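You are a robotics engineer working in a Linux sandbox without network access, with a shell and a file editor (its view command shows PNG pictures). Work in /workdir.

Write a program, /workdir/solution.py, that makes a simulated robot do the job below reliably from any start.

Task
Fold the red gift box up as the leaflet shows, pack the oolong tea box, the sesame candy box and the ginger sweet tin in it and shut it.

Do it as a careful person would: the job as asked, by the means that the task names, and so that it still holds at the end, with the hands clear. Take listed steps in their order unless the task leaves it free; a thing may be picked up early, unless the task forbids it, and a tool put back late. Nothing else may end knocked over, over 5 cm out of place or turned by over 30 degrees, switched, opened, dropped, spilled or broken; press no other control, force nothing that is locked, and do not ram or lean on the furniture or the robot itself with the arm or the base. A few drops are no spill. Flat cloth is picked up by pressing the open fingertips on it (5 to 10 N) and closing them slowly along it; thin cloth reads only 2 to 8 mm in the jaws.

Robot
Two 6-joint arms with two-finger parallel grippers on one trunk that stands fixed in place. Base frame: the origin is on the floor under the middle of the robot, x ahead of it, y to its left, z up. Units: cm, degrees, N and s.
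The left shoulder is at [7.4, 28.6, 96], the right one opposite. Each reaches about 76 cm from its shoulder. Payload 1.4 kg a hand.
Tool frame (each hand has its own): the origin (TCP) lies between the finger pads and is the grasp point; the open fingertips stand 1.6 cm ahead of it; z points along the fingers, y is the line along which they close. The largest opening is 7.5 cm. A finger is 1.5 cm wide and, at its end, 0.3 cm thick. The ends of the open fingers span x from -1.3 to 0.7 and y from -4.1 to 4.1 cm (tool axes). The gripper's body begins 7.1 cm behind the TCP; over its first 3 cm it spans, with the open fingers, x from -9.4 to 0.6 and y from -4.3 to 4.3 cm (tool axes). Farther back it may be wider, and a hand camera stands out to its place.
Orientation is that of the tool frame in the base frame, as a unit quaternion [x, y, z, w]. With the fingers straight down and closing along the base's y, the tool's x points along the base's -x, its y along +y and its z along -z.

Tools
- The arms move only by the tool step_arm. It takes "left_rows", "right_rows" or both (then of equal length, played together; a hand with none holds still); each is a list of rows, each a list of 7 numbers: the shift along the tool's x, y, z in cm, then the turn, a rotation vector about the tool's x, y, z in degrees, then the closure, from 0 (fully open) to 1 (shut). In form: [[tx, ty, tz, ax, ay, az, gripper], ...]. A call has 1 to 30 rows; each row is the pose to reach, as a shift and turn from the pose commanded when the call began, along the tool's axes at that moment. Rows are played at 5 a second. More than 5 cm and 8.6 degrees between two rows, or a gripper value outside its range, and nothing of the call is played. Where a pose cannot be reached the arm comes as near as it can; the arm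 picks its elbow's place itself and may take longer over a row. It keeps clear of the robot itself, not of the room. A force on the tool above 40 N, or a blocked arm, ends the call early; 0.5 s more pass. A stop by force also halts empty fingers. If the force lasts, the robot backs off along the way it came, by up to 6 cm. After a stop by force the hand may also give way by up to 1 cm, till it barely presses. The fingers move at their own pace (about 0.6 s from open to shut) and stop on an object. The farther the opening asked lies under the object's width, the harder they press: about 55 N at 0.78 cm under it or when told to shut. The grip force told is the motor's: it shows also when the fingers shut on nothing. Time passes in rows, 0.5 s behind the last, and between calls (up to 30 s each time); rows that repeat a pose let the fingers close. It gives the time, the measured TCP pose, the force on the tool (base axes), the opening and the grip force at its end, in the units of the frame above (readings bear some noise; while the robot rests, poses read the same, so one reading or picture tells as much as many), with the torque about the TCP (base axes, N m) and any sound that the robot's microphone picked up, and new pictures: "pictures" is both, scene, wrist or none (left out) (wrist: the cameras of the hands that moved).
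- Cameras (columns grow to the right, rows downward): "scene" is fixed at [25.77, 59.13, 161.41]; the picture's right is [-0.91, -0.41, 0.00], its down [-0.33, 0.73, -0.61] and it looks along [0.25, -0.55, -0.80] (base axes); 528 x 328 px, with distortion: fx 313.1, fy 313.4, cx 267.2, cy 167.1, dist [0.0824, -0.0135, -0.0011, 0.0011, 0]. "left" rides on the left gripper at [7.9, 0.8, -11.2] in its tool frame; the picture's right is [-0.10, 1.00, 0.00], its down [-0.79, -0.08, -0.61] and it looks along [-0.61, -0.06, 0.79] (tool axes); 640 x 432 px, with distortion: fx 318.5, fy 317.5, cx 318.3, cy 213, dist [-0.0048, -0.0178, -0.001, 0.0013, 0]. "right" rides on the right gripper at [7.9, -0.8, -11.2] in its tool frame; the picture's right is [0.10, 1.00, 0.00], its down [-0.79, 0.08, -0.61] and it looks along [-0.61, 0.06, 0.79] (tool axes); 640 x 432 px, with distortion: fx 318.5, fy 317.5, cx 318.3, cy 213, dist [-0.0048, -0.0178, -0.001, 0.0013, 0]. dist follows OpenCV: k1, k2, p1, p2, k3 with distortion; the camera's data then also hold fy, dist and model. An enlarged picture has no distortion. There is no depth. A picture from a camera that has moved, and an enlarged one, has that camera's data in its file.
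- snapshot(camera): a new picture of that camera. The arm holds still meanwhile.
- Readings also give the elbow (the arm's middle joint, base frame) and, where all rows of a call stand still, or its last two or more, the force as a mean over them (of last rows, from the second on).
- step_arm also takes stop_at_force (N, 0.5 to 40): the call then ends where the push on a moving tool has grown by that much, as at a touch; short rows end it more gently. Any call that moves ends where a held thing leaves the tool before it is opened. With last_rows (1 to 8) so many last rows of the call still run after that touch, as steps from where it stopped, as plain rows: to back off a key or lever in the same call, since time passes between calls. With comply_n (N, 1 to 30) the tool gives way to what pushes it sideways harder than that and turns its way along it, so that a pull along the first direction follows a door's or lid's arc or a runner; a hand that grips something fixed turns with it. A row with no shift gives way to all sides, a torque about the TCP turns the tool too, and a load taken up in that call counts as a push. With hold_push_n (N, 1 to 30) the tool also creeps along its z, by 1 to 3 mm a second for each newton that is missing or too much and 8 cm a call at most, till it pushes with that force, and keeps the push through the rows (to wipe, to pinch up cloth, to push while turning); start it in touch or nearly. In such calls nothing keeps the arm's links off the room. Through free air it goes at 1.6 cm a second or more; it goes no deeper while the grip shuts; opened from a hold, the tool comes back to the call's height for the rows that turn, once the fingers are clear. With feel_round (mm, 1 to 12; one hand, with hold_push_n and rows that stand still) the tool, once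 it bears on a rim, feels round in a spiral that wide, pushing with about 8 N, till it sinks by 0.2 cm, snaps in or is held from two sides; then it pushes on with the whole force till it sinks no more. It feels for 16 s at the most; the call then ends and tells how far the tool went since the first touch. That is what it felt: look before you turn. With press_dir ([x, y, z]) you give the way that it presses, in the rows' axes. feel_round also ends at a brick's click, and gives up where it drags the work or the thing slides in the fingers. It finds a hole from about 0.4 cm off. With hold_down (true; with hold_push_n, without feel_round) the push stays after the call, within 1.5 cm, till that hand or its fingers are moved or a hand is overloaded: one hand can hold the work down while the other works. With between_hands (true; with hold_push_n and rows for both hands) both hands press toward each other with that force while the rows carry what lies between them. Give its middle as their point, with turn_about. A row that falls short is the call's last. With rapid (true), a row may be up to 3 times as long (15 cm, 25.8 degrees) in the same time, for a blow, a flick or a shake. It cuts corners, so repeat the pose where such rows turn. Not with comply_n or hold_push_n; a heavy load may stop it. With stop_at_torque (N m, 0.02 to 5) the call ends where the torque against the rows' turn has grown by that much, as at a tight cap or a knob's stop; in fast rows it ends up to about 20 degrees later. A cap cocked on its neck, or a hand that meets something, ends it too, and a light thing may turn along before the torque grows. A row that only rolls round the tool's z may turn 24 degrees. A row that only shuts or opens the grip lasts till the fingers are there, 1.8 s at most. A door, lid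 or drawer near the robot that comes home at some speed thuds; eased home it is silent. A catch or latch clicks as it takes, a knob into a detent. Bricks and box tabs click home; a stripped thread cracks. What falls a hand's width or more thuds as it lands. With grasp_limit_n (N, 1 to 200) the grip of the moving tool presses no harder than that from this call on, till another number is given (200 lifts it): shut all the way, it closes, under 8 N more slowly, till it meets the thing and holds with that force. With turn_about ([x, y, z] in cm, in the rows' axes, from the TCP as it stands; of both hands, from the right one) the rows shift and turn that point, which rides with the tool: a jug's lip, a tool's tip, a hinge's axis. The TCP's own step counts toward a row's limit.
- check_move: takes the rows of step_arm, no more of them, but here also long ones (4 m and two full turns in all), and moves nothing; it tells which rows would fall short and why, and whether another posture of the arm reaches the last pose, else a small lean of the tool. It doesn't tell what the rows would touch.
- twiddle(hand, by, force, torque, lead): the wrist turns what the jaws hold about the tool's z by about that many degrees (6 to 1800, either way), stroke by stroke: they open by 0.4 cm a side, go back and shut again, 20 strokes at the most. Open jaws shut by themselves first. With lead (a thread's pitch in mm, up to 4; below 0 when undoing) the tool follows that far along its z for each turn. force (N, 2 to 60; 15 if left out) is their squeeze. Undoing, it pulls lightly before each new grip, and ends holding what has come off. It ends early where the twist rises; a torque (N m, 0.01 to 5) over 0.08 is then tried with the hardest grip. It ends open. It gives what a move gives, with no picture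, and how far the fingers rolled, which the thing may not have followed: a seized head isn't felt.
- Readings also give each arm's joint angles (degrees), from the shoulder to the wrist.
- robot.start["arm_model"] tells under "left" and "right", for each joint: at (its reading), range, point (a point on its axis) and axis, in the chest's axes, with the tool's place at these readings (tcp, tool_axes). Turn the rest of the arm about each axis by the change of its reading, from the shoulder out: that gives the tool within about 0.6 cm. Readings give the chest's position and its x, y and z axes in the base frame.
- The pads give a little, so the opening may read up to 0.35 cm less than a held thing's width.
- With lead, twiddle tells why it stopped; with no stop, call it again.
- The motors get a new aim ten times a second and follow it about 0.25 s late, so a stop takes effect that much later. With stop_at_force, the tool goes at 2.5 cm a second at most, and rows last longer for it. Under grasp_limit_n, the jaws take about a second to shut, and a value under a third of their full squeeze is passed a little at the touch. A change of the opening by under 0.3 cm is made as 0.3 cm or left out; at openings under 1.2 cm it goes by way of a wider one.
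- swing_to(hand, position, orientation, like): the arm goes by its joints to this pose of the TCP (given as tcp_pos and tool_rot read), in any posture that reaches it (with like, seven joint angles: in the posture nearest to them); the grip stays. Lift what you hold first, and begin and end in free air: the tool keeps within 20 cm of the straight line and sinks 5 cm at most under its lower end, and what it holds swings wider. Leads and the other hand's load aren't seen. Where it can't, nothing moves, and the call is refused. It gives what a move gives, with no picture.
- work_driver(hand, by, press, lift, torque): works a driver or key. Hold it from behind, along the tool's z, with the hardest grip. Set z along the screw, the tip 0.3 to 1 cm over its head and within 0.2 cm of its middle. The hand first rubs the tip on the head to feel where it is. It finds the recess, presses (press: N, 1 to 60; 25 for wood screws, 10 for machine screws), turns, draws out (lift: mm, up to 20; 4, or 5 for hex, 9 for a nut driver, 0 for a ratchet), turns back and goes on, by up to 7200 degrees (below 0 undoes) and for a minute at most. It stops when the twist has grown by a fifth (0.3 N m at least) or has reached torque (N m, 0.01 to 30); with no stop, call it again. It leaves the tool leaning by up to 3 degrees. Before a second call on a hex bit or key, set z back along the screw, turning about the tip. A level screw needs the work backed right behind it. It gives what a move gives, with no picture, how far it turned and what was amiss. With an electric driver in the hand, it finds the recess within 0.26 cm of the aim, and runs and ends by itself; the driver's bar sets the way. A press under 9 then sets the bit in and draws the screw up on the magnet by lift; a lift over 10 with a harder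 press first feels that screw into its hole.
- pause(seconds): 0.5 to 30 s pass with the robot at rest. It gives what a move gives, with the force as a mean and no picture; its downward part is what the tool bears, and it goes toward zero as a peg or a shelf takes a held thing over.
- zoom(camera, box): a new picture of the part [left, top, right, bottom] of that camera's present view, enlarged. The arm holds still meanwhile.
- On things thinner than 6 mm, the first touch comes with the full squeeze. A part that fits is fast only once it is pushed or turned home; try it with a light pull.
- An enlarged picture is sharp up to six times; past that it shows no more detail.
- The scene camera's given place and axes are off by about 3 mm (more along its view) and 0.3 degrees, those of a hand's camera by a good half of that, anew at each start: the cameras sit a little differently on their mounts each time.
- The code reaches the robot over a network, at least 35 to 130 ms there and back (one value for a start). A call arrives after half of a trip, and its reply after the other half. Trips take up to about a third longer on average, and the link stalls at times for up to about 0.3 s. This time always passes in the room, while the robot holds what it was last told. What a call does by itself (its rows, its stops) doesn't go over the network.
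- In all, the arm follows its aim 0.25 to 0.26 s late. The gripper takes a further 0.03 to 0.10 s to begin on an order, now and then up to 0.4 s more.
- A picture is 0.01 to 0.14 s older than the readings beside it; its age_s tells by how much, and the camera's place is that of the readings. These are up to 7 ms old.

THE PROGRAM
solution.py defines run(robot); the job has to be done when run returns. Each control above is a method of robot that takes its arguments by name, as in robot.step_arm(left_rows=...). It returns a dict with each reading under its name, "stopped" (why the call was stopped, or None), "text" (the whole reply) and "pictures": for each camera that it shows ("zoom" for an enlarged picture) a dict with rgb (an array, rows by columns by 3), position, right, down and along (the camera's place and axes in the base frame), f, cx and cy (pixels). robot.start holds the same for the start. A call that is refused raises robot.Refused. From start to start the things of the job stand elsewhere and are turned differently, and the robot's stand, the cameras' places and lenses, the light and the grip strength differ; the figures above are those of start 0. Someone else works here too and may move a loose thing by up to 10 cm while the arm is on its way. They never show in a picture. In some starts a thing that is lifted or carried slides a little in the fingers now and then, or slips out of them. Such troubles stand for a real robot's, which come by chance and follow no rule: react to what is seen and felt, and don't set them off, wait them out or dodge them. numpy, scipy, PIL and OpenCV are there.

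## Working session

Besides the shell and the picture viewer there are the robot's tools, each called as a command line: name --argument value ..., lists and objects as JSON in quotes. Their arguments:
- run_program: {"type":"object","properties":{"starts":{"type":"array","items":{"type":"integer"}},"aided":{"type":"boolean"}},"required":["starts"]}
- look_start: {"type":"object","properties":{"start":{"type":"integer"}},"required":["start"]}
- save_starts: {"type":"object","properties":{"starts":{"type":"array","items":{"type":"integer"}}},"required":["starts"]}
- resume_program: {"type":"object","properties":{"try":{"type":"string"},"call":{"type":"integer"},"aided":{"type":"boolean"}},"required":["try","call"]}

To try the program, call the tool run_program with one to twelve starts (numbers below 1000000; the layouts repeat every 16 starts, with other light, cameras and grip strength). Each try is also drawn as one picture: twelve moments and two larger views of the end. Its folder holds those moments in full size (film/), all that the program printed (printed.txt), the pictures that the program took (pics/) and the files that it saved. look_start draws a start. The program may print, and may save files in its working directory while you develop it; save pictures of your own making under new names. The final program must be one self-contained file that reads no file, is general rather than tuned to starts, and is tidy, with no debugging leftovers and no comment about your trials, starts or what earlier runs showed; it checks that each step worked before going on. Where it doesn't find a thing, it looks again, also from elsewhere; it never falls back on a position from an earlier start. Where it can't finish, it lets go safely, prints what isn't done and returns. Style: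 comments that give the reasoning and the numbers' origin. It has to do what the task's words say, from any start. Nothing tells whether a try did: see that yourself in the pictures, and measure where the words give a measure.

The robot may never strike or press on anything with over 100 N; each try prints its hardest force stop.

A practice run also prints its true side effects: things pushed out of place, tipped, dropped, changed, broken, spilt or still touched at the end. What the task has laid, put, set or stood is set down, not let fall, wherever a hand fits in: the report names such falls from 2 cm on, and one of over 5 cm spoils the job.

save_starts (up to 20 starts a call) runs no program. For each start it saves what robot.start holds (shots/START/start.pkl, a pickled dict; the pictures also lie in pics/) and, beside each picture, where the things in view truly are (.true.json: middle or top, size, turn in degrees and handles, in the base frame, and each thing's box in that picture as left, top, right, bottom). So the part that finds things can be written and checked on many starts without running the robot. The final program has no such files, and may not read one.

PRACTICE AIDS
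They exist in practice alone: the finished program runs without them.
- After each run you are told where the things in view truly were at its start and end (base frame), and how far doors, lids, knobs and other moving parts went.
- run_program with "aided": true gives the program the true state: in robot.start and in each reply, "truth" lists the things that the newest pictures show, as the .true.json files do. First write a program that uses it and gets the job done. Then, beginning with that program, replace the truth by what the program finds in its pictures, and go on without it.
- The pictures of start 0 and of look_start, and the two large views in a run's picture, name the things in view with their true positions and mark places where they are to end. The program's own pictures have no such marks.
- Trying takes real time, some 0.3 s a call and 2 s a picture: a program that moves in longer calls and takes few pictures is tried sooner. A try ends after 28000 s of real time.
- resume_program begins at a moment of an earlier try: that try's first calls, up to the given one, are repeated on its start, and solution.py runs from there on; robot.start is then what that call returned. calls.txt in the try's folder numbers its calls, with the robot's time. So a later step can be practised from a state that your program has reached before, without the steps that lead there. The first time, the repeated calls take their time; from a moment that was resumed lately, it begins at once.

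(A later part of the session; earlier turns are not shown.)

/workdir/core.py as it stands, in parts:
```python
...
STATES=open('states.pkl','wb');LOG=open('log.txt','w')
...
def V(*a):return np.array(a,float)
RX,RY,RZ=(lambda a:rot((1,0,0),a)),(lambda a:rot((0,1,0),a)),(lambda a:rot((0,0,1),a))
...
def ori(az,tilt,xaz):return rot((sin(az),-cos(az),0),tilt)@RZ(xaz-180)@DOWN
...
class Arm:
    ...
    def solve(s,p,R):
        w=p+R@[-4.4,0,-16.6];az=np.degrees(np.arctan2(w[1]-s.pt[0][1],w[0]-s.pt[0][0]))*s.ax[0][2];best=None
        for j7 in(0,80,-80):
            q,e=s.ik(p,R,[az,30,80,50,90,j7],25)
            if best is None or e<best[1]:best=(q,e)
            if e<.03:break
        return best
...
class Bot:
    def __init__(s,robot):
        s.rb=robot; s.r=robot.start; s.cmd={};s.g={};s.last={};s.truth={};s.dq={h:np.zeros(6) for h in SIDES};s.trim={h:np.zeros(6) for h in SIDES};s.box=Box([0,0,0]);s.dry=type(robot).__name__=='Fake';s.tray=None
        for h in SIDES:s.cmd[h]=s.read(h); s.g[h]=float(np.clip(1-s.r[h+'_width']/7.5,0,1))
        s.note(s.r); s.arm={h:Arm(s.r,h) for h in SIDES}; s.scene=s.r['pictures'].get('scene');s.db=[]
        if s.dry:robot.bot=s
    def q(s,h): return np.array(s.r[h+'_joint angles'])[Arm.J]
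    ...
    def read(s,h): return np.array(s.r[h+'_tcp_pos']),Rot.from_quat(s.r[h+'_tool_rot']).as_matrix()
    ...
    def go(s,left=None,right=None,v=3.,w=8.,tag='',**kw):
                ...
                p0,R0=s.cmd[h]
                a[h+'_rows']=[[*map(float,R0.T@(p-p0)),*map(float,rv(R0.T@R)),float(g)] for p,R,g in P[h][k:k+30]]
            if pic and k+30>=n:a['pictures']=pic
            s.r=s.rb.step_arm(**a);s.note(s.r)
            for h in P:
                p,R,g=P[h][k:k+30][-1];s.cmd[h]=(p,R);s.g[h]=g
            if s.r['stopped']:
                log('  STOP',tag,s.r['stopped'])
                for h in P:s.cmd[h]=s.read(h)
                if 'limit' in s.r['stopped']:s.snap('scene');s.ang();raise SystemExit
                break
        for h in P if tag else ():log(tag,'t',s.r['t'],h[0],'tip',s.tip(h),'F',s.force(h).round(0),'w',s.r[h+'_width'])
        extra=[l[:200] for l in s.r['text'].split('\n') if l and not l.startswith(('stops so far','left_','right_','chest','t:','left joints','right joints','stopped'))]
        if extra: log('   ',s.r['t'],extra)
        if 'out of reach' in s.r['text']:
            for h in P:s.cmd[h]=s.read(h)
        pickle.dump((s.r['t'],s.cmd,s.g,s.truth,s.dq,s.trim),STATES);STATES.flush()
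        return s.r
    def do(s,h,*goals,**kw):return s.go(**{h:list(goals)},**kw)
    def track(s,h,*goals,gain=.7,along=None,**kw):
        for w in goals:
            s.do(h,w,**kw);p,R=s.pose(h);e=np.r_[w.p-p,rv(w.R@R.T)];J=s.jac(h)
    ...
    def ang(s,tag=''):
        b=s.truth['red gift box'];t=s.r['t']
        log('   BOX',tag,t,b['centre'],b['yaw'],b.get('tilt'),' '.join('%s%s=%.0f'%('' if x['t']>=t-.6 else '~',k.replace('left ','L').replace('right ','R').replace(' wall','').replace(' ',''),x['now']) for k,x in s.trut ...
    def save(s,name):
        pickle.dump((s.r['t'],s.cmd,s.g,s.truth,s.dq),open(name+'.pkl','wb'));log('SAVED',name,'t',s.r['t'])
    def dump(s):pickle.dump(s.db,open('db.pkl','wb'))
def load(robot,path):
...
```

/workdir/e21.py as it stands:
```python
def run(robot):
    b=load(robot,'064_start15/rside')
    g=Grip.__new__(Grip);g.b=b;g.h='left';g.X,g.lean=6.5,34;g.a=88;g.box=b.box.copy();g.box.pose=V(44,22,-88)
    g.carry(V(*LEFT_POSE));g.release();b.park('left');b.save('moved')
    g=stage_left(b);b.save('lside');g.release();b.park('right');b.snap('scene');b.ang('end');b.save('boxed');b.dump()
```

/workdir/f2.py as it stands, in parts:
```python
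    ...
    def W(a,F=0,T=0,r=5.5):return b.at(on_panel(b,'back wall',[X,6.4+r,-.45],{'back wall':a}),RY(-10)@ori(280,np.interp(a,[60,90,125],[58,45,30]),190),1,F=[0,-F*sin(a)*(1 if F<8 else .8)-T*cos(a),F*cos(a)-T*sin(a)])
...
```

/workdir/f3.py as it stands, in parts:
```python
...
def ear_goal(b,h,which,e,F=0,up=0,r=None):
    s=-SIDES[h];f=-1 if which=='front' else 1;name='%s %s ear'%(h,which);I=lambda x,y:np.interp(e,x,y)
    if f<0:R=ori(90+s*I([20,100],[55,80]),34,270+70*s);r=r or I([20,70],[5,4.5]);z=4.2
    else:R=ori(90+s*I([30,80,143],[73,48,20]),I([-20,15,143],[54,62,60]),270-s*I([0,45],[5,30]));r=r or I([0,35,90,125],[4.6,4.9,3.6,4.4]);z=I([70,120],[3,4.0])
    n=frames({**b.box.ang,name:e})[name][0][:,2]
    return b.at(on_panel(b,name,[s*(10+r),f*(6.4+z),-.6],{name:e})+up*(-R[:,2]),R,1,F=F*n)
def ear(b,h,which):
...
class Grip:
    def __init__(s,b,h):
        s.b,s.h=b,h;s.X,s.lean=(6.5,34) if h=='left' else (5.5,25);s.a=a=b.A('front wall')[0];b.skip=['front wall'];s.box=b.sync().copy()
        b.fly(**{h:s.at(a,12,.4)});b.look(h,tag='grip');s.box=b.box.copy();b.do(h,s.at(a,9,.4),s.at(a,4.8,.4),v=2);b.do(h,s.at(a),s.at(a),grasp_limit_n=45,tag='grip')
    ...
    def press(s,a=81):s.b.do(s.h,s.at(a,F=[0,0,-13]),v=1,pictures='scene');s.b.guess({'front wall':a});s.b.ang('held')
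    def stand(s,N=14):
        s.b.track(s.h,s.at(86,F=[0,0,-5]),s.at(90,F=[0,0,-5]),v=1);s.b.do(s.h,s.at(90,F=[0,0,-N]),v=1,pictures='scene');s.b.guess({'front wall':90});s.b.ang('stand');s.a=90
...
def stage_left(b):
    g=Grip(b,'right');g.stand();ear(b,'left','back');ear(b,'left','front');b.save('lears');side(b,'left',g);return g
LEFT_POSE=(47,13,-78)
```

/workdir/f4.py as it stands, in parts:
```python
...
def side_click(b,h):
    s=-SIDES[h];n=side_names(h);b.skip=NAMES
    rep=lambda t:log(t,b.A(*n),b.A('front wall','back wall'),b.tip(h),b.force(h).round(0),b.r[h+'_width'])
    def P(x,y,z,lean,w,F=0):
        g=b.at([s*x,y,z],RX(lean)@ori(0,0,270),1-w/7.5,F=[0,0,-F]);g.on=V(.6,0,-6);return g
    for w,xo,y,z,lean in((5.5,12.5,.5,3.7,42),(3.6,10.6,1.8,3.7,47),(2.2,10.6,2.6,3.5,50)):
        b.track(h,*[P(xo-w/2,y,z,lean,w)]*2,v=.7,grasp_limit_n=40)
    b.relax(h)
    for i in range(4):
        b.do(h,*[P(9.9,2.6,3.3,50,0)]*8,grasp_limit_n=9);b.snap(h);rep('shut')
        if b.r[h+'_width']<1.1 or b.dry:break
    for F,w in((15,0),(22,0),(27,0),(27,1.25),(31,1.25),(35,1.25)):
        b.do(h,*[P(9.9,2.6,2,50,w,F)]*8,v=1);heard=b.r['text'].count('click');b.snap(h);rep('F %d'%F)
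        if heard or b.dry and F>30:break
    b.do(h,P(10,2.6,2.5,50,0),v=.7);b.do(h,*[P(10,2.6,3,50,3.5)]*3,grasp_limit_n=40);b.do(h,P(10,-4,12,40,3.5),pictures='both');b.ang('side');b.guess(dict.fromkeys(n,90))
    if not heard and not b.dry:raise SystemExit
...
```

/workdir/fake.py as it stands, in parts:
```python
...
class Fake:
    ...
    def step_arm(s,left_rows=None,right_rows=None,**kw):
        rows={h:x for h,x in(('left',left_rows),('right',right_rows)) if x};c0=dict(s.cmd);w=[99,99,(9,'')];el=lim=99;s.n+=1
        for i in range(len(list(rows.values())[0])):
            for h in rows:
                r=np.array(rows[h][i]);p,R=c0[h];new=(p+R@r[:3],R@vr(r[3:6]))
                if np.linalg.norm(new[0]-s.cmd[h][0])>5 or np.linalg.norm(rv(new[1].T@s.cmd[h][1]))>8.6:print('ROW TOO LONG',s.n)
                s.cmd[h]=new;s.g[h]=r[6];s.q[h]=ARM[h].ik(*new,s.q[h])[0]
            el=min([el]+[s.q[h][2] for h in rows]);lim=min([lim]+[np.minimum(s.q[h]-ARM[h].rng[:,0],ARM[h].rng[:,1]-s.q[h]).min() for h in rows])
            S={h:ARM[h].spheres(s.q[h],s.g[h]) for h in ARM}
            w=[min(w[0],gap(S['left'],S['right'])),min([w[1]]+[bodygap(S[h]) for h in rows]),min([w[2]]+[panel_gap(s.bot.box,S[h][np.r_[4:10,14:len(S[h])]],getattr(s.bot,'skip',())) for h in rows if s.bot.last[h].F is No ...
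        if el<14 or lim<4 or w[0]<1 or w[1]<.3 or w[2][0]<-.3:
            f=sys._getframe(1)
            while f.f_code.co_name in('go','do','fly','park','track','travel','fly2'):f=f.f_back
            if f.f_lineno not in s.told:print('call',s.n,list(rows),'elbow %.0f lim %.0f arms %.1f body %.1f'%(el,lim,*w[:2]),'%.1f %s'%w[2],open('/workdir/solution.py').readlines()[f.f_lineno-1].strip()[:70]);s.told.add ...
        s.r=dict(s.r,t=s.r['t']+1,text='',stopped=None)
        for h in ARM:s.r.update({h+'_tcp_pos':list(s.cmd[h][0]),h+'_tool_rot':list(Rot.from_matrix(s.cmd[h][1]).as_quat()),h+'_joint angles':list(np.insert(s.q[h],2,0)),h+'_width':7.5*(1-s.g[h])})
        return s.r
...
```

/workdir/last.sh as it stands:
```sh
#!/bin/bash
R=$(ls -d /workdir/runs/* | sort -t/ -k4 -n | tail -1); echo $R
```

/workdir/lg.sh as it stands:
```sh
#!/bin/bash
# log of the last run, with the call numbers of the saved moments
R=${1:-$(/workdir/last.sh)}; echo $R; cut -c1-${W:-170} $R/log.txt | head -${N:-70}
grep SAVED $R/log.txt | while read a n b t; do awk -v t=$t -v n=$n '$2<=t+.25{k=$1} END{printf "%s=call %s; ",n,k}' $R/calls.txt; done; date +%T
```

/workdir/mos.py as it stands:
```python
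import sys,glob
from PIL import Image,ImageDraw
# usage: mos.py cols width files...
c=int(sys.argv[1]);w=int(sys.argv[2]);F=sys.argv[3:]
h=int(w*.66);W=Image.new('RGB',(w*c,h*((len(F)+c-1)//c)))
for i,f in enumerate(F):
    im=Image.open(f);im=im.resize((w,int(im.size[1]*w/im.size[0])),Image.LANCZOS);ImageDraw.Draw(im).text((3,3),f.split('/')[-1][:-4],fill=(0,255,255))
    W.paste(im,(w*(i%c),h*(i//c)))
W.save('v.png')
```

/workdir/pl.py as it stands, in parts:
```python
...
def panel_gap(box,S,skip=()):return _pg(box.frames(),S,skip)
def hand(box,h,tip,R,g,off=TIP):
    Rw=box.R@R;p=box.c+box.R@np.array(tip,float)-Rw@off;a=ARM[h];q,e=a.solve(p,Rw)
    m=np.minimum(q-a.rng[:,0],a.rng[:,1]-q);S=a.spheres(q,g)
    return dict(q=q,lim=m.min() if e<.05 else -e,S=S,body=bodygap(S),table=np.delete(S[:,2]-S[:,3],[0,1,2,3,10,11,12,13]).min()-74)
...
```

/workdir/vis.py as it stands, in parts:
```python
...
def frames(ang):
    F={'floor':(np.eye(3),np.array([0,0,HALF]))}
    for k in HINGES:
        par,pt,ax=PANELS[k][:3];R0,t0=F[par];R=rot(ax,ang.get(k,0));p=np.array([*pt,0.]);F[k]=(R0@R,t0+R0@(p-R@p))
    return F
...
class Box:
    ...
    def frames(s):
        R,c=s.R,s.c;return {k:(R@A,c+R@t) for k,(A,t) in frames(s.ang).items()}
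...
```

resume_program --try "064_start15" --call 327 --aided true

```text
start 15: the program ran to its end; ended at 658 s after 112 calls; force stops 0; side effects: gift box front is still touched; picture: runs/065_start15/film.png
truly, at the start (base frame, cm): red gift box middle [48.7, 10.7, 74.1], turned 4.0 degrees; oolong tea box middle [50.7, -26.3, 75.5], turned 30.0 degrees; red gift box inside top [48.7, 11.1, 74.3], turned 4.0 degrees; sesame candy box middle [46.9, -19.7, 75.3], turned 30.0 degrees; ginger sweet tin middle [43.0, -12.9, 75.3], turned 30.0 degrees; red gift box left wall top middle [31.3, 9.5, 74.1], turned to 0.0 degrees (shut 90.0, open 0.0); red gift box left outer wall middle [35.0, 9.7, 74.1], turned to 0.0 degrees (shut 90.0, open 0.0); red gift box left inner wall middle [27.6, 9.2, 74.1], turned to 0.0 degrees (shut 90.0, open 0.0); red gift box left back ear middle [35.2, 19.4, 74.1], turned to 0.0 degrees (shut 90.0, open 0.0); red gift box left front ear middle [36.6, 0.1, 74.1], turned to -0.0 degrees (shut 90.0, open 0.0); red gift box left lid wing middle [35.6, 29.3, 74.1], turned to 0.0 degrees (shut 90.0, open 0.0); red gift box back wall middle [48.0, 20.5, 74.1], turned to -0.0 degrees (shut 90.0, open 0.0); red gift box front wall middle [49.4, 1.0, 74.1], turned to 0.0 degrees (shut 90.0, open 0.0); red gift box lid middle [47.3, 30.1, 74.1], turned to 0.0 degrees (shut 90.0, open 0.0); red gift box right outer wall middle [62.4, 11.7, 74.1], turned to 0.0 degrees (shut 90.0, open 0.0); red gift box right back ear middle [60.9, 21.3, 74.1], turned to 0.0 degrees (shut 90.0, open 0.0)
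truly, at the end (base frame, cm): red gift box middle [49.4, 12.9, 74.2], turned -76.0 degrees; oolong tea box middle [50.7, -26.2, 75.5], turned 30.0 degrees; red gift box inside top [49.8, 13.0, 74.3], turned -76.0 degrees; sesame candy box middle [46.9, -19.6, 75.3], turned 30.0 degrees; ginger sweet tin middle [43.8, -10.8, 75.3], turned 38.0 degrees; red gift box right front ear middle [48.4, 2.3, 77.4], turned to 89.6 degrees (shut 90.0, open 0.0); red gift box front wall middle [43.2, 11.4, 77.5], turned to 89.9 degrees (shut 90.0, open 0.0); red gift box right inner wall middle [51.7, 3.5, 77.6], turned to 90.7 degrees (shut 90.0, open 0.0); red gift box right outer wall middle [51.9, 2.8, 77.6], turned to 89.6 degrees (shut 90.0, open 0.0); red gift box right wall top middle [51.8, 3.1, 81.0], turned to 88.7 degrees (shut 90.0, open 0.0); red gift box left lid wing middle [51.8, 25.6, 87.2], turned to 0.0 degrees (shut 90.0, open 0.0); red gift box right back ear middle [55.2, 4.0, 77.5], turned to 89.6 degrees (shut 90.0, open 0.0); red gift box left front ear middle [39.3, 23.5, 77.4], turned to -19.4 degrees (shut 90.0, open 0.0); red gift box left back ear middle [50.6, 23.4, 77.5], turned to 90.9 degrees (shut 90.0, open 0.0); red gift box back wall middle [55.7, 14.4, 77.6], turned to 89.0 degrees (shut 90.0, open 0.0); red gift box lid middle [54.6, 14.1, 87.1], turned to 11.8 degrees (shut 90.0, open 0.0)
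truly, parts that move: red gift box left wall top turns from 90 (shut) to 0 (open) degrees: 0 at the start, 0 to 0.5 on the way, 0.5 at the end; red gift box left outer wall turns from 90 (shut) to 0 (open) degrees: 0 at the start, 0 to 0.8 on the way, 0.2 at the end; red gift box left inner wall turns from 90 (shut) to 0 (open) degrees: 0 at the start, 0 to 0.4 on the way, 0.4 at the end; red gift box left back ear turns from 90 (shut) to 0 (open) degrees: 0 at the start, -19.4 to 151.9 on the way, 90.9 at the end; red gift box left front ear turns from 90 (shut) to 0 (open) degrees: -0 at the start, -19.5 to -0 on the way, -19.4 at the end; red gift box left lid wing turns from 90 (shut) to 0 (open) degrees: 0 at the start, 0 to 0 on the way, 0 at the end; red gift box back wall turns from 90 (shut) to 0 (open) degrees: -0 at the start, -0 to 90.1 on the way, 89 at the end; red gift box front wall turns from 90 (shut) to 0 (open) degrees: 0 at the start, 0 to 90 on the way, 89.9 at the end
```

```bash
cd /workdir; W=170 N=200 ./lg.sh | grep -v "  reg"
```

```text
/workdir/runs/065_start15
resume 527.2 527.2
   BOX released 535.5 [49.2, 12.9, 74.1] -76.0 0 Lbackear=-19 Lfrontear=-20 back=89 front=88 lid=12 ~Router=90 ~Rbackear=90 tuckflap=3 Rfrontear=90 Rwalltop=89 ~Rinner=90
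SAVED moved t 538.5
grip t 546.4 r tip [ 5.13 -6.51  3.41] F [ 0. -2.  0.] w 0.22
   BOX stand 550.1 [49.4, 12.9, 74.2] -76.0 0 ~Lbackear=-19 Lfrontear=-20 back=89 front=90 lid=12 Router=90 Rbackear=90 tuckflap=3 Rfrontear=90 Rwalltop=89 Rinner=91
  ear 16 [18, 89] [-14.38   5.84   3.51] [-1.  2. -0.  2.  4. -5.]
  ear 60 [48, 89] [-12.78   3.51   3.31] [-1.  2.  0.  4.  3. -5.]
  ear 104 [90, 89] [-10.     2.89   4.02] [-0.  2.  1.  2.  1. -4.]
  ear 148 [150, 89] [-6.67  4.25  5.65] [ 1.  2.  1. -0.  1. -3.]
left back ear [91, 89]
  ear 16 [-19, 90] [-14.58  -5.03   5.7 ] [ 1.  2.  1.  3.  2. -2.]
  ear 60 [-19, 90] [-12.47  -2.32   5.53] [ 0.  2.  1.  2.  3. -2.]
  ear 104 [-19, 90] [-9.42 -1.86  5.37] [ 0.  2.  1.  0.  4. -1.]
  ear 148 [-19, 90] [-7.26 -2.8   5.06] [ 1.  2.  1. -2.  4. -1.]
  ear 16 [-19, 90] [-14.56  -5.08   5.59] [ 0.  2.  1.  3.  2. -2.]
  ear 60 [-19, 90] [-12.68  -2.32   5.55] [ 0.  2.  1.  2.  3. -1.]
  ear 104 [-19, 90] [-9.47 -1.99  5.27] [ 0.  2.  1.  0.  4. -1.]
  ear 148 [-19, 90] [-6.88 -2.99  4.96] [ 1.  2.  2. -2.  4. -1.]
  ear 16 [-19, 90] [-14.55  -5.08   5.45] [ 1.  2.  2.  2.  2. -1.]
  ear 60 [-19, 90] [-12.78  -2.44   5.41] [ 0.  2.  1.  2.  3. -2.]
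  ear 104 [-19, 90] [-9.31 -1.88  5.46] [ 0.  2.  1.  1.  4. -2.]
  ear 148 [-19, 90] [-6.98 -3.2   4.81] [ 1.  2.  2. -2.  4. -1.]
moved=call 334; 18:50:04
```

```bash
cd /workdir; ls runs/065_start15/pics/*.png | tr '\n' ' ' | sed 's/runs\/065_start15\/pics\///g'; grep "  reg" runs/065_start15/log.txt; sed -n '372,395p' runs/065_start15/calls.txt | cut -c1-100
```

```text
377_scene.png 380_right.png 385_scene.png 387_left.png 393_left.png 398_left.png 403_left.png 408_left.png 412_left.png 412_scene.png 414_left.png 420_left.png 425_left.png 430_left.png 435_left.png 436_left.png 436_scene.png 438_left.png 444_left.png 449_left.png 454_left.png 459_left.png 460_left.png 460_scene.png 462_left.png 468_left.png 473_left.png 478_left.png 483_left.png 484_left.png 484_scene.png   reg grip r 99 / 179 [-0.2 -0.4 -0.3 -0.5  0.1  0.2] sd [0.11 0.21 0.21]
  reg left back ear l 19 / 27 [-0.   0.3 -0.1  0.4 -0.5 -0.2] sd [0.25 0.32 0.17]
  reg left front ear l 122 / 278 [ 0.1  0.3  0.8 -0.7 -0.6  1. ] sd [0.08 0.09 0.14]
  reg left front ear l 125 / 293 [-0.  -0.2  0.   0.2  0.2 -0.2] sd [0.08 0.09 0.13]
  reg left front ear l 117 / 286 [-0.   0.  -0.1  0.2 -0.   0.1] sd [0.08 0.09 0.12]
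372 609.1 s step_arm
373 609.8 s step_arm
374 610.6 s step_arm
375 610.6 s snapshot
376 611.4 s step_arm
377 612.2 s step_arm
378 613.0 s step_arm
379 613.8 s step_arm
380 613.9 s snapshot
381 614.6 s step_arm
382 615.4 s step_arm
383 616.1 s step_arm
384 616.9 s step_arm
385 617.0 s snapshot
386 617.7 s step_arm
387 618.5 s step_arm
388 619.2 s step_arm
389 620.0 s step_arm
390 620.0 s snapshot
391 621.4 s step_arm
392 623.8 s step_arm
393 623.9 s snapshot
394 625.3 s step_arm
395 626.5 s step_arm
```

```bash
cd /workdir; P=runs/065_start15/pics; python3 mos.py 2 560 $P/414_left.png $P/420_left.png $P/425_left.png $P/436_scene.png
```

```text
(no output)
```

View /workdir/v.png

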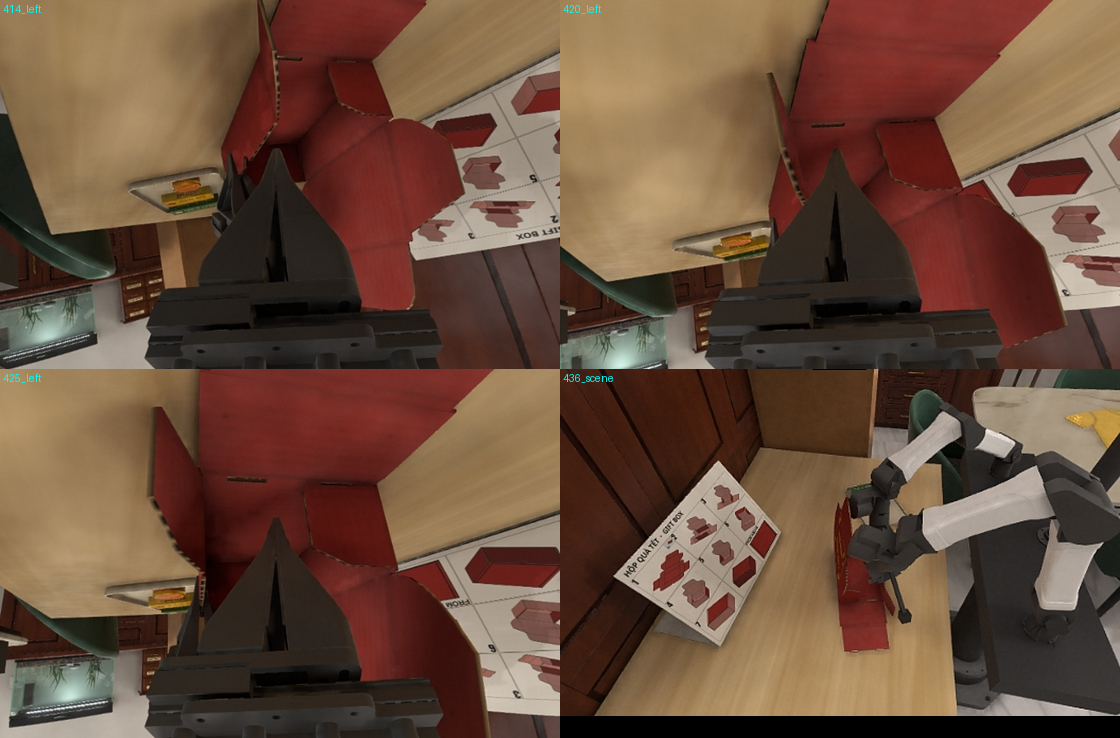

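```bash
cd /workdir; cat > d1.py <<'E'
from pl import *
import json,glob
run=sys.argv[1];S=[]
f=open('runs/%s/states.pkl'%run,'rb')
while f.peek(1):S.append(pickle.load(f))
for x in S[int(sys.argv[2]):int(sys.argv[3])]:
    t,cmd,g,tr,dq,trim=x;h=sys.argv[4];q,e=ARM[h].solve(*cmd[h]);print(t,cmd[h][0],q.round(0),round(e,2),dq[h].round(1),trim[h].round(1))
E
python3 d1.py 065_start15 34 48 left; python3 -c "
import json;print(json.load(open('runs/065_start15/pics/420_left.json')))"; head -c 600 runs/065_start15/printed.txt; ls runs/065_start15
```

```text
606.8 [35.65 23.96 78.95] [  7.  10. 146.  -3.  71. -45.] 0.0 [ 0.2 -2.6  2.  -1.9  1.   1.1] [0. 0. 0. 0. 0. 0.]
608.0 [38.41 25.98 79.53] [  3.  12. 142.  -3.  70. -49.] 0.0 [ 0.2 -2.6  2.  -1.9  1.   1.1] [0. 0. 0. 0. 0. 0.]
609.1 [37.36 26.22 77.67] [  2.  16. 141.  -1.  70. -51.] 0.0 [ 0.2 -2.6  2.  -1.9  1.   1.1] [ 0.7  2.5  1.   1.3  0.5 -1. ]
609.8 [37.76 26.52 77.4 ] [  2.  18. 139.   0.  69. -53.] 0.0 [ 0.2 -2.6  2.  -1.9  1.   1.1] [ 0.7  2.5  1.4  2.   0.9 -1.5]
610.6 [38.52 26.66 77.24] [  1.  20. 137.   1.  69. -53.] 0.01 [ 0.2 -2.6  2.  -1.9  1.   1.1] [ 0.7  2.5  1.6  2.2  1.4 -1.6]
611.4 [39.46 26.56 77.21] [  1.  22. 134.   4.  68. -54.] 0.01 [ 0.2 -2.6  2.  -1.9  1.   1.1] [ 0.7  2.5  1.3  2.7  1.8 -1.8]
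612.2 [40.3  26.32 77.12] [  1.  24. 130.   7.  67. -54.] 0.0 [ 0.2 -2.6  2.  -1.9  1.   1.1] [ 0.6  2.5  1.2  2.8  2.2 -1.8]
613.0 [41.07 25.93 77.04] [  0.  26. 126.  10.  65. -54.] 0.0 [ 0.2 -2.6  2.  -1.9  1.   1.1] [ 0.3  2.5  1.2  2.6  2.4 -1.8]
613.8 [41.59 25.37 76.87] [  1.  29. 123.  13.  64. -53.] 0.0 [ 0.2 -2.6  2.  -1.9  1.   1.1] [ 0.4  2.5  1.4  2.2  2.9 -1.7]
614.6 [41.97 24.76 76.77] [  1.  31. 119.  16.  63. -53.] 0.0 [ 0.2 -2.6  2.  -1.9  1.   1.1] [ 0.4  2.5  1.2  2.4  3.4 -1.7]
615.4 [42.38 23.95 76.65] [  2.  33. 116.  19.  62. -52.] 0.0 [ 0.2 -2.6  2.  -1.9  1.   1.1] [ 0.5  2.5  1.4  1.7  3.5 -1.4]
616.1 [42.71 23.25 76.6 ] [  3.  35. 113.  22.  61. -52.] 0.0 [ 0.2 -2.6  2.  -1.9  1.   1.1] [ 0.4  2.5  1.2  1.4  3.7 -1.5]
616.9 [42.81 22.48 76.46] [  4.  36. 111.  23.  61. -51.] 0.0 [ 0.2 -2.6  2.  -1.9  1.   1.1] [ 0.3  2.5  1.3  0.7  3.9 -1.4]
617.7 [42.87 21.68 76.41] [  5.  36. 111.  22.  62. -49.] 0.0 [ 0.2 -2.6  2.  -1.9  1.   1.1] [ 0.4  2.5  1.2  0.2  4.1 -1.4]
{'position': [32.82, 36.85, 85.11], 'right': [0.8447, 0.4995, 0.1921], 'down': [0.007, -0.3693, 0.9293], 'along': [0.5352, -0.7837, -0.3154], 'f': 318.5, 'cx': 318.3, 'cy': 213.0, 'fy': 317.5, 'dist': [-0.0048, -0.0178, -0.001, 0.0013, 0], 'model': 'radial', 'age_s': 0.025}
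calls.txt
film
film.png
log.txt
moved.pkl
pics
printed.txt
solution.py
states.pkl
```

```bash
cd /workdir; cat > d2.py <<'E'
from pl import *
import json
def tool(j):
    C=np.array([[-.10,1,0],[-.79,-.08,-.61],[-.61,-.06,.79]]).T;W=np.array([j['right'],j['down'],j['along']]).T;R=Rot.from_matrix(W@np.linalg.inv(C)).as_matrix();return np.array(j['position'])-R@[7.9,.8,-11.2],R
for n in(387,393,398,403,408,414,420,425,430,435):
    p,R=tool(json.load(open('runs/065_start15/pics/%d_left.json'%n)));print(n,p,ARM['left'].solve(p,R)[0].round(0))
print(ARM['left'].rng)
E
python3 d2.py; python3 d1.py 065_start15 12 34 left | cut -c1-150 | awk 'NR%2'
```

```text
387 [57.92 33.58 82.22] [-20.  62.  66.  31.  33.  11.]
393 [50.94 30.24 78.51] [-20.  55.  94.  10.  28.  20.]
398 [48.88 27.82 78.  ] [-17.  46. 121. -28.  39.  48.]
403 [48.82 24.33 78.37] [ -6.  39. 137. -52.  65.  51.]
408 [50.98 20.87 79.77] [  8.  35. 137. -52.  91.  51.]
414 [34.87 26.62 87.62] [ -2. -11. 144.  17.  64. -49.]
420 [40.14 26.3  80.26] [  1.  15. 137.   1.  67. -51.]
425 [43.4  25.07 80.06] [  0.  24. 122.  13.  62. -52.]
430 [44.72 22.27 79.84] [  3.  31. 110.  23.  59. -49.]
435 [44.25 19.98 79.55] [  7.  31. 112.  19.  61. -44.]
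[[-148.  173.]
 [ -88.  118.]
 [   2.  175.]
 [ -88.   88.]
 [   2.  178.]
 [-118.  118.]]
550.1 [31.87 38.07 96.5 ] [-16.  11.  96.  75.  88. -15.] 0.0 [ 1.1 -1.4  2.5 -2.9  1.6  0.6] [0. 0. 0. 0. 0. 0.]
555.8 [55.6  29.52 78.13] [-16.  60.  77.  24.  38.  14.] 0.0 [ 1.1 -1.4  2.5 -2.9  1.6  0.6] [0. 0. 0. 0. 0. 0.]
557.9 [50.81 30.41 76.  ] [-19.  58.  87.  22.  35.   8.] 0.01 [ 1.1 -1.4  2.5 -2.9  1.6  0.6] [-0.   1.5  0.3  0.9  2.3 -2.9]
559.6 [48.68 30.28 74.85] [-21.  59.  94.  15.  32.  16.] 0.01 [ 1.1 -1.4  2.5 -2.9  1.6  0.6] [-0.3  2.5  0.4  1.4  4.1 -4.2]
561.4 [47.24 29.38 74.97] [-21.  55. 105.   3.  34.  30.] 0.01 [ 1.1 -1.4  2.5 -2.9  1.6  0.6] [-0.6  2.5 -0.3  3.   4.5 -4.7]
563.2 [46.57 27.43 74.7 ] [-17.  49. 121. -23.  41.  43.] 0.0 [ 1.1 -1.4  2.5 -2.9  1.6  0.6] [-0.6  2.5 -0.4  4.4  3.8 -5. ]
564.9 [46.48 25.7  74.71] [-12.  46. 132. -41.  52.  47.] 0.0 [ 1.1 -1.4  2.5 -2.9  1.6  0.6] [-0.6  2.4  0.6  3.8  2.9 -5. ]
566.4 [46.82 24.02 75.3 ] [ -6.  42. 138. -51.  65.  48.] 0.0 [ 1.1 -1.4  2.5 -2.9  1.6  0.6] [-0.4  2.5  1.1  2.3  2.1 -4.6]
568.1 [47.84 22.06 76.19] [  2.  40. 141. -56.  80.  48.] 0.0 [ 1.1 -1.4  2.5 -2.9  1.6  0.6] [-0.1  2.5  1.3  0.9  1.  -3.7]
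569.6 [49.65 20.82 76.54] [  8.  39. 138. -54.  92.  48.] 0.0 [ 1.1 -1.4  2.5 -2.9  1.6  0.6] [ 0.5  2.5  1.2  0.1  1.1 -3.1]
598.7 [44.14 31.86 81.41] [-26.  36. 126. -14.  33.  36.] 0.0 [ 1.1 -1.4  2.5 -2.9  1.6  0.6] [0. 0. 0. 0. 0. 0.]
```

```bash
cd /workdir
python3 - <<'E'
s=open('core.py').read()
s=s.replace("""                for h in P:s.cmd[h]=s.read(h)
                if 'limit'""","""                for h in SIDES:s.cmd[h]=s.read(h)
                if 'limit'""")
s=s.replace("""        pickle.dump((s.r['t'],s.cmd,s.g,s.truth,s.dq,s.trim),STATES);STATES.flush()
        return s.r""","""        pickle.dump((s.r['t'],s.cmd,s.g,s.truth,s.dq,s.trim),STATES);STATES.flush()
        r=s.r
        for h in SIDES:
            if r['stopped'] and h not in P and h in s.last and s.last[h].F is not None and tag!='again':s.do(h,s.last[h],v=1.5,tag='again')
        return r""")
open('core.py','w').write(s)
s=open('e21.py').read()
s=s.replace("g=Grip.__new__","b.cmd['left']=b.read('left');g=Grip.__new__").replace("g.box.pose=V(44,22,-88)","g.box.pose=V(45,22.6,-86)")
open('e21.py','w').write(s)
s=open('f4.py').read()
s=s.replace("b.do(h,*[P(9.9,2.6,2,50,w,F)]*8,v=1);heard=b.r['text'].count('click')","heard=b.do(h,*[P(9.9,2.6,2,50,w,F)]*8,v=1)['text'].count('click')")
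open('f4.py','w').write(s)
E
./mk.sh f1.py f2.py f3.py f4.py e21.py
```

```text
(no output)
```

resume_program --try "064_start15" --call 327 --aided true

```text
start 15: the program ran to its end; ended at 707 s after 122 calls; force stops 0; side effects: gift box front is still touched; picture: runs/066_start15/film.png
truly, at the start (base frame, cm): red gift box middle [48.7, 10.7, 74.1], turned 4.0 degrees; oolong tea box middle [50.7, -26.3, 75.5], turned 30.0 degrees; red gift box inside top [48.7, 11.1, 74.3], turned 4.0 degrees; sesame candy box middle [46.9, -19.7, 75.3], turned 30.0 degrees; ginger sweet tin middle [43.0, -12.9, 75.3], turned 30.0 degrees; red gift box left wall top middle [31.3, 9.5, 74.1], turned to 0.0 degrees (shut 90.0, open 0.0); red gift box left outer wall middle [35.0, 9.7, 74.1], turned to 0.0 degrees (shut 90.0, open 0.0); red gift box left inner wall middle [27.6, 9.2, 74.1], turned to 0.0 degrees (shut 90.0, open 0.0); red gift box left back ear middle [35.2, 19.4, 74.1], turned to 0.0 degrees (shut 90.0, open 0.0); red gift box left front ear middle [36.6, 0.1, 74.1], turned to -0.0 degrees (shut 90.0, open 0.0); red gift box left lid wing middle [35.6, 29.3, 74.1], turned to 0.0 degrees (shut 90.0, open 0.0); red gift box back wall middle [48.0, 20.5, 74.1], turned to -0.0 degrees (shut 90.0, open 0.0); red gift box front wall middle [49.4, 1.0, 74.1], turned to 0.0 degrees (shut 90.0, open 0.0); red gift box lid middle [47.3, 30.1, 74.1], turned to 0.0 degrees (shut 90.0, open 0.0); red gift box right outer wall middle [62.4, 11.7, 74.1], turned to 0.0 degrees (shut 90.0, open 0.0); red gift box right back ear middle [60.9, 21.3, 74.1], turned to 0.0 degrees (shut 90.0, open 0.0)
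truly, at the end (base frame, cm): red gift box middle [47.4, 12.3, 74.2], turned -79.0 degrees; oolong tea box middle [50.7, -26.2, 75.5], turned 30.0 degrees; red gift box inside top [47.8, 12.4, 74.3], turned -79.0 degrees; red gift box left front ear middle [41.9, 21.8, 77.4], turned to 81.6 degrees (shut 90.0, open 0.0); red gift box front wall middle [41.1, 11.0, 77.5], turned to 89.9 degrees (shut 90.0, open 0.0); red gift box right inner wall middle [49.3, 2.9, 77.6], turned to 90.8 degrees (shut 90.0, open 0.0); red gift box right outer wall middle [49.5, 2.2, 77.6], turned to 89.6 degrees (shut 90.0, open 0.0); red gift box right wall top middle [49.4, 2.5, 81.0], turned to 88.6 degrees (shut 90.0, open 0.0); red gift box left back ear middle [49.0, 22.8, 77.5], turned to 91.3 degrees (shut 90.0, open 0.0); red gift box left lid wing middle [50.9, 25.0, 87.2], turned to -1.2 degrees (shut 90.0, open 0.0); red gift box left outer wall middle [44.7, 25.8, 74.3], turned to 3.2 degrees (shut 90.0, open 0.0); red gift box left wall top middle [43.9, 29.4, 74.6], turned to 7.2 degrees (shut 90.0, open 0.0); red gift box left inner wall middle [43.5, 31.7, 77.4], turned to 43.1 degrees (shut 90.0, open 0.0); red gift box lid middle [53.1, 13.5, 87.1], turned to 9.0 degrees (shut 90.0, open 0.0); red gift box back wall middle [53.8, 13.6, 77.6], turned to 88.1 degrees (shut 90.0, open 0.0); red gift box right lid wing middle [55.5, 2.0, 87.2], turned to -0.4 degrees (shut 90.0, open 0.0)
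truly, parts that move: red gift box left wall top turns from 90 (shut) to 0 (open) degrees: 0 at the start, 0 to 21.8 on the way, 7.2 at the end; red gift box left outer wall turns from 90 (shut) to 0 (open) degrees: 0 at the start, 0 to 19.1 on the way, 3.2 at the end; red gift box left inner wall turns from 90 (shut) to 0 (open) degrees: 0 at the start, 0 to 84 on the way, 43.1 at the end; red gift box left back ear turns from 90 (shut) to 0 (open) degrees: 0 at the start, -19.3 to 152.5 on the way, 91.3 at the end; red gift box left front ear turns from 90 (shut) to 0 (open) degrees: -0 at the start, -19.5 to 140.5 on the way, 81.6 at the end; red gift box left lid wing turns from 90 (shut) to 0 (open) degrees: 0 at the start, -1.2 to 0 on the way, -1.2 at the end; red gift box back wall turns from 90 (shut) to 0 (open) degrees: -0 at the start, -0 to 89.4 on the way, 88.1 at the end; red gift box front wall turns from 90 (shut) to 0 (open) degrees: 0 at the start, 0 to 90.9 on the way, 89.9 at the end
```

```bash
cd /workdir; W=170 N=200 ./lg.sh | grep -v "  reg"
```

```text
/workdir/runs/066_start15
resume 527.2 527.2
   BOX released 535.2 [46.8, 13.2, 74.1] -78.0 0 Lbackear=-19 Lfrontear=-20 back=88 front=91 lid=11 ~Router=90 ~Rbackear=90 tuckflap=3 Rfrontear=90 Rwalltop=89 ~Rinner=91
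SAVED moved t 538.2
    544.3 ['the right forearm leant on something, up to 7 N']
grip t 546.5 r tip [ 4.98 -5.99  3.59] F [-1. -0.  0.] w 0.22
    546.5 ['the right forearm leant on something, up to 7 N']
   BOX stand 550.0 [47.3, 13.6, 74.3] -78.0 1 Lbackear=-19 Lfrontear=-20 back=89 front=90 lid=11 Router=90 Rbackear=90 tuckflap=5 ~Rfrontear=90 Rwalltop=89 Rinner=91
  ear 16 [18, 89] [-14.66   5.81   3.32] [-0. -1.  0. -4. -1.  2.]
  ear 60 [58, 89] [-12.63   3.1    3.51] [-0. -0.  0. -3.  1.  2.]
  ear 104 [104, 89] [-9.59  2.65  4.12] [ 0. -0.  0. -1.  2.  1.]
  ear 148 [148, 89] [-6.67  3.74  4.29] [-0.  0. -1.  1.  1.  0.]
  ear 151 [152, 89] [-6.45  3.97  4.39] [-0.  0. -1.  1.  0.  0.]
left back ear [91, 89]
  ear 16 [13, 89] [-14.77  -5.66   4.32] [-0.  1. -0.  1. -1.  1.]
  ear 60 [58, 90] [-12.88  -3.13   4.3 ] [-0.  1. -0.  0.  1.  1.]
  ear 104 [108, 90] [-9.61 -2.32  4.21] [-0.  0. -1. -1.  1.  0.]
    620.7 ['the left forearm leant on something, up to 5 N']
  ear 148 [140, 90] [-7.18 -3.25  4.23] [ 1. -1. -0. -2.  1.  1.]
    621.7 ['the left forearm leant on something, up to 8 N']
  ear 159 [140, 90] [-7.16 -3.56  4.36] [ 2. -1. -0. -2.  1.  1.]
    622.7 ['the left forearm leant on something, up to 13 N']
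  ear 170 [140, 90] [-6.94 -4.12  4.69] [ 2. -0. -0. -2.  1.  0.]
    623.7 ['the left forearm leant on something, up to 15 N']
  ear 181 [139, 90] [-6.74 -4.48  4.85] [ 2. -0.  0. -2.  1.  0.]
    652.3 ['the left forearm leant on something, up to 14 N']
left front ear [82, 90]
SAVED lears t 653.5
pushed [0, 0, 0] [-24.87  -2.31  -0.13] [-7. -1.  4.] [0. 0. 0. 0. 0. 0.]
30 [0, 14, 14] [-23.56  -2.01   3.1 ] [-6.  3.  1.] [-0.5 -0.5  0.6 -0.7 -0.8  0.6]
45 [6, 18, 35] [-20.63  -2.05   4.33] [-5.  0.  1.] [ 1.5  0.3  0.5 -1.6  4.6  2.6]
66 [8, 18, 45] [-19.57  -1.93   5.19] [-2.  2. -1.] [ 1.1  0.3 -0.3 -0.2  3.3  2.1]
90 [14, 20, 56] [-17.77  -1.99   6.22] [-4. -1.  3.] [-0.1  0.4 -0.7  1.   1.7  1. ]
98 [15, 21, 63] [-16.93  -2.02   6.45] [-3.  0.  3.] [-0.   1.1 -0.9  0.7  1.1  1.3]
set [4, 9, 36] [-25.83  -2.52   8.4 ] [-0. -0. -1.] [0. 0. 0. 0. 0. 0.]
SAVED leftlift t 688.9
in [4, 9, 36] [90, 88, 82, 91] [-21.49  -2.32   2.71] [ 0. -0.  0. -1. -1.  1.]
fold [18, 21, 70] [90, 88, 82, 91] [-16.54  -2.04   5.94] [ 1. -1.  1. -1. -1.  2.]
rise [3, 7, 43] [90, 88, 82, 91] [-11.11  -2.16   8.13] [ 0. -0. -0. -1. -0.  1.]
up [3, 7, 43] [90, 88, 82, 91] [-6.51 -1.37  7.1 ] [-0.  0. -1. -0.  0.  1.]
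moved=call 334; lears=call 401; leftlift=call 429; 19:02:06
```

```bash
cd /workdir
cat > p11.py <<'E'
from pl import *
exec(open('f3.py').read())
A={'front wall':90,'back wall':89,'lid':11,'tuck flap':3,'right front ear':90,'right back ear':90,'right outer wall':90,'right wall top':90,'right inner wall':90,'left back ear':91}
for pose in((47,13,-78),(47,16,-78),(45,13,-88),(47,13,-68),(47,13,-98)):
    print(pose)
    for az in(10,20,30):
        out=[]
        for e in(104,148):
            box=Box(pose,{**A,'left front ear':e});R,t=frames(box.ang)['left front ear'];tip=R@V(-14.5,-10.6,-.6)+t
            H=hand(box,'left',tip,ori(az,34,200),1);out.append('lim %.0f hand %.1f %s arm %.1f %s'%(H['lim'],*panel_gap(box,H['S'][np.r_[2:10,12:37]],['left front ear']),*panel_gap(box,H['S'][37:])))
        print('  ',az,*out)
    box=Box(pose,A)
    for X,lean in((5.5,25),(5.5,34),(6.5,40)):
        R=RY(lean)@ori(0,0,0);H=hand(box,'right',V(X,-6.4,4.95),R,.4,V(0,0,0));print('   grip',X,lean,'lim %.0f'%H['lim'],'%.1f %s'%panel_gap(box,H['S'],['front wall']),'%.1f %s'%panel_gap(box,H['S'][37:]))
E
python3 p11.py
```

```text
(47, 13, -78)
   10 lim 57 hand 0.9 lid/18 arm 2.4 tuck flap/1 lim 56 hand 0.8 front wall/8 arm -1.3 tuck flap/1
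   20 lim 52 hand 1.9 lid/18 arm 1.8 tuck flap/1 lim 50 hand 0.4 front wall/8 arm -0.3 tuck flap/1
   30 lim 46 hand 1.9 front wall/10 arm 1.6 tuck flap/1 lim 45 hand 0.2 front wall/8 arm 1.3 tuck flap/1
   grip 5.5 25 lim 43 -0.1 tuck flap/38 -0.1 tuck flap/1
   grip 5.5 34 lim 53 -0.1 tuck flap/38 -0.1 tuck flap/1
   grip 6.5 40 lim 52 -0.1 right inner wall/14 0.4 tuck flap/1
(47, 16, -78)
   10 lim 56 hand 0.9 lid/18 arm 3.0 tuck flap/1 lim 56 hand 0.8 front wall/8 arm -0.8 tuck flap/1
   20 lim 52 hand 1.9 lid/18 arm 2.3 tuck flap/1 lim 49 hand 0.4 front wall/8 arm -0.3 tuck flap/1
   30 lim 47 hand 1.9 front wall/10 arm 1.9 tuck flap/1 lim 44 hand 0.2 front wall/8 arm 1.0 tuck flap/1
   grip 5.5 25 lim 39 0.0 tuck flap/38 0.0 tuck flap/1
   grip 5.5 34 lim 50 0.0 tuck flap/38 0.0 tuck flap/1
   grip 6.5 40 lim 53 -0.1 right inner wall/14 0.5 tuck flap/1
(45, 13, -88)
   10 lim 54 hand 0.9 lid/18 arm 2.9 left lid wing/0 lim 56 hand 0.8 front wall/8 arm -0.1 tuck flap/1
   20 lim 55 hand 1.9 lid/18 arm 3.0 tuck flap/1 lim 51 hand 0.4 front wall/8 arm -0.0 tuck flap/1
   30 lim 49 hand 1.9 front wall/8 arm 2.5 tuck flap/1 lim 45 hand 0.2 front wall/8 arm 1.0 tuck flap/1
   grip 5.5 25 lim 54 0.9 tuck flap/38 0.9 tuck flap/1
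   grip 5.5 34 lim 63 0.9 tuck flap/38 0.9 tuck flap/1
   grip 6.5 40 lim 58 -0.1 right inner wall/14 1.1 tuck flap/1
(47, 13, -68)
   10 lim 49 hand 0.9 lid/18 arm 1.1 tuck flap/1 lim 49 hand 0.8 front wall/8 arm -1.7 tuck flap/1
   20 lim 44 hand 1.9 lid/18 arm 0.8 tuck flap/1 lim 44 hand 0.4 front wall/8 arm 0.2 tuck flap/1
   30 lim 40 hand 1.9 front wall/10 arm 1.4 tuck flap/1 lim 41 hand 0.2 front wall/8 arm 2.1 tuck flap/1
   grip 5.5 25 lim 34 -0.7 tuck flap/38 -0.7 tuck flap/1
   grip 5.5 34 lim 40 -0.7 tuck flap/38 -0.7 tuck flap/1
   grip 6.5 40 lim 43 -0.1 right inner wall/14 0.9 tuck flap/1
(47, 13, -98)
   10 lim 42 hand 0.9 lid/18 arm 2.6 left lid wing/1 lim 47 hand 0.8 front wall/8 arm 1.4 tuck flap/1
   20 lim 44 hand 1.9 lid/18 arm 3.4 left lid wing/1 lim 49 hand 0.4 front wall/8 arm 1.2 tuck flap/1
   30 lim 47 hand 1.9 front wall/10 arm 3.8 tuck flap/1 lim 52 hand 0.1 front wall/8 arm 1.4 tuck flap/1
   grip 5.5 25 lim 55 1.6 right wall top/14 1.9 tuck flap/1
   grip 5.5 34 lim 68 1.0 right inner wall/14 2.0 tuck flap/1
   grip 6.5 40 lim 64 -0.1 right inner wall/14 2.1 tuck flap/1
```

```bash
cd /workdir; cat > p11.py <<'E'
from pl import *
exec(open('f3.py').read())
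A={'front wall':88,'back wall':89,'lid':11,'tuck flap':3,'right front ear':90,'right back ear':90,'right outer wall':90,'right wall top':90,'right inner wall':90,'left back ear':-19,'left front ear':-19}
class B:
    def at(s,tip,R,g,F=None):return tip,R
b=B()
for pose in((47,13,-78),(47,13,-88),(45,13,-92),(47,10,-92),(49,13,-92),(47,16,-92),(47,13,-98)):
    out=[]
    for e,r in((-37,8.5),(-43,7),(-47,None),(0,None),(45,None),(90,None),(150,None)):
        b.box=box=Box(pose,A);tip,R=ear_goal(b,'left','back',e,r=r);box.ang['left back ear']=max(e,-19)
        H=hand(box,'left',tip,R,1);out.append('%.0f/%.0f/%.1f'%(H['lim'],H['q'][2],panel_gap(box,H['S'][np.r_[4:10,14:50]],['left back ear'])[0]))
    print(pose,*out,H['q'].round(0))
E
python3 p11.py
```

```text
(47, 13, -78) 35/71/6.4 36/75/4.9 36/83/2.6 31/94/3.8 31/116/4.9 36/139/2.5 29/144/1.0 [  9.  34. 144. -59.  91.  50.]
(47, 13, -88) 22/26/6.4 32/40/4.9 35/56/2.6 30/68/3.8 28/95/4.9 44/127/2.5 34/139/1.0 [  5.  36. 139. -54.  79.  43.]
(45, 13, -92) -0/14/6.3 25/35/4.9 34/54/2.6 29/64/3.8 27/92/4.9 40/127/2.5 33/141/1.0 [  4.  35. 141. -55.  74.  41.]
(47, 10, -92) -1/19/5.9 21/23/4.9 35/48/2.6 30/62/3.8 28/92/4.9 44/124/2.5 36/136/1.0 [  9.  37. 136. -52.  79.  43.]
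(49, 13, -92) -3/27/4.1 -2/27/3.0 -0/14/2.3 27/40/3.8 27/79/4.9 41/117/2.5 39/131/1.0 [  4.  38. 131. -49.  74.  41.]
(47, 16, -92) -3/10/4.4 -2/27/3.2 15/17/2.6 22/42/3.8 27/79/4.9 38/119/2.5 37/137/1.0 [ -2.  36. 137. -51.  70.  38.]
(47, 13, -98) -4/27/3.2 -4/27/2.2 -2/27/1.2 -0/14/3.7 26/69/4.9 37/114/2.5 41/132/1.0 [  2.  38. 132. -47.  68.  36.]
```

```bash
cd /workdir; python3 - <<'E'
s=open('f3.py').read()
s=s.replace("LEFT_POSE=(47,13,-78)","LEFT_POSE=(44.5,12.5,-90)").replace("I([20,100],[55,80])","I([20,100],[55,80 if s>0 else 64])")
s=s.replace("g=Grip(b,'right');g.stand();ear(b,'left','back');ear(b,'left','front');b.save('lears')","g=Grip(b,'right');g.press(87);ear(b,'left','back');ear(b,'left','front');g.stand();b.save('lears')")
s=s.replace("s.a=a=b.A('front wall')[0]","s.a=a=min(88,b.A('front wall')[0])")
open('f3.py','w').write(s)
s=open('fake.py').read()
s=s.replace("+[(9,'')])]","+[panel_gap(s.bot.box,S[h][33:]) for h in rows])]").replace("w[2][0]<-.3","w[2][0]<-.3+.9*('tuck' in w[2][1] or 'lid' in w[2][1])")
open('fake.py','w').write(s)
E
./mk.sh f1.py f2.py f3.py f4.py e21.py; FROM=064_start15/rside python3 fake.py 15
```

```text
call 1 ['left'] elbow 99 lim 23 arms 40.1 body 8.0 -0.4 tuck flap/5 b.do(s.h,*G,v=1.5,w=4)
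call 3 ['left'] elbow 99 lim 39 arms 40.8 body 9.2 0.3 tuck flap/5 b,o=s.b,s.h;b.skip=['front wall'];b.track(o,s.at(86,F=[0,0,-5]),s.at(9
call 6 ['left'] elbow 99 lim 39 arms 38.6 body 9.0 0.4 tuck flap/30 b.do(o,s.at(85,12,.4),v=2,pictures='scene');b.guess({'front wall':88})
call 12 ['left'] elbow 38 lim 2 arms 21.7 body 15.1 5.7 left lid wing/6 else:b.fly(**{h:G(e0-18,r=8.5)});b.look(h,tag=name);b.do(h,G(e0-24,r=7
call 73 ['left'] elbow 63 lim 1 arms 20.6 body 6.8 9.0  b.travel(h,G(a0,t0,i0,8,1,3));b.look(h,tag='roll');b.track(h,G(a0,t0,i
 dry run ok
```

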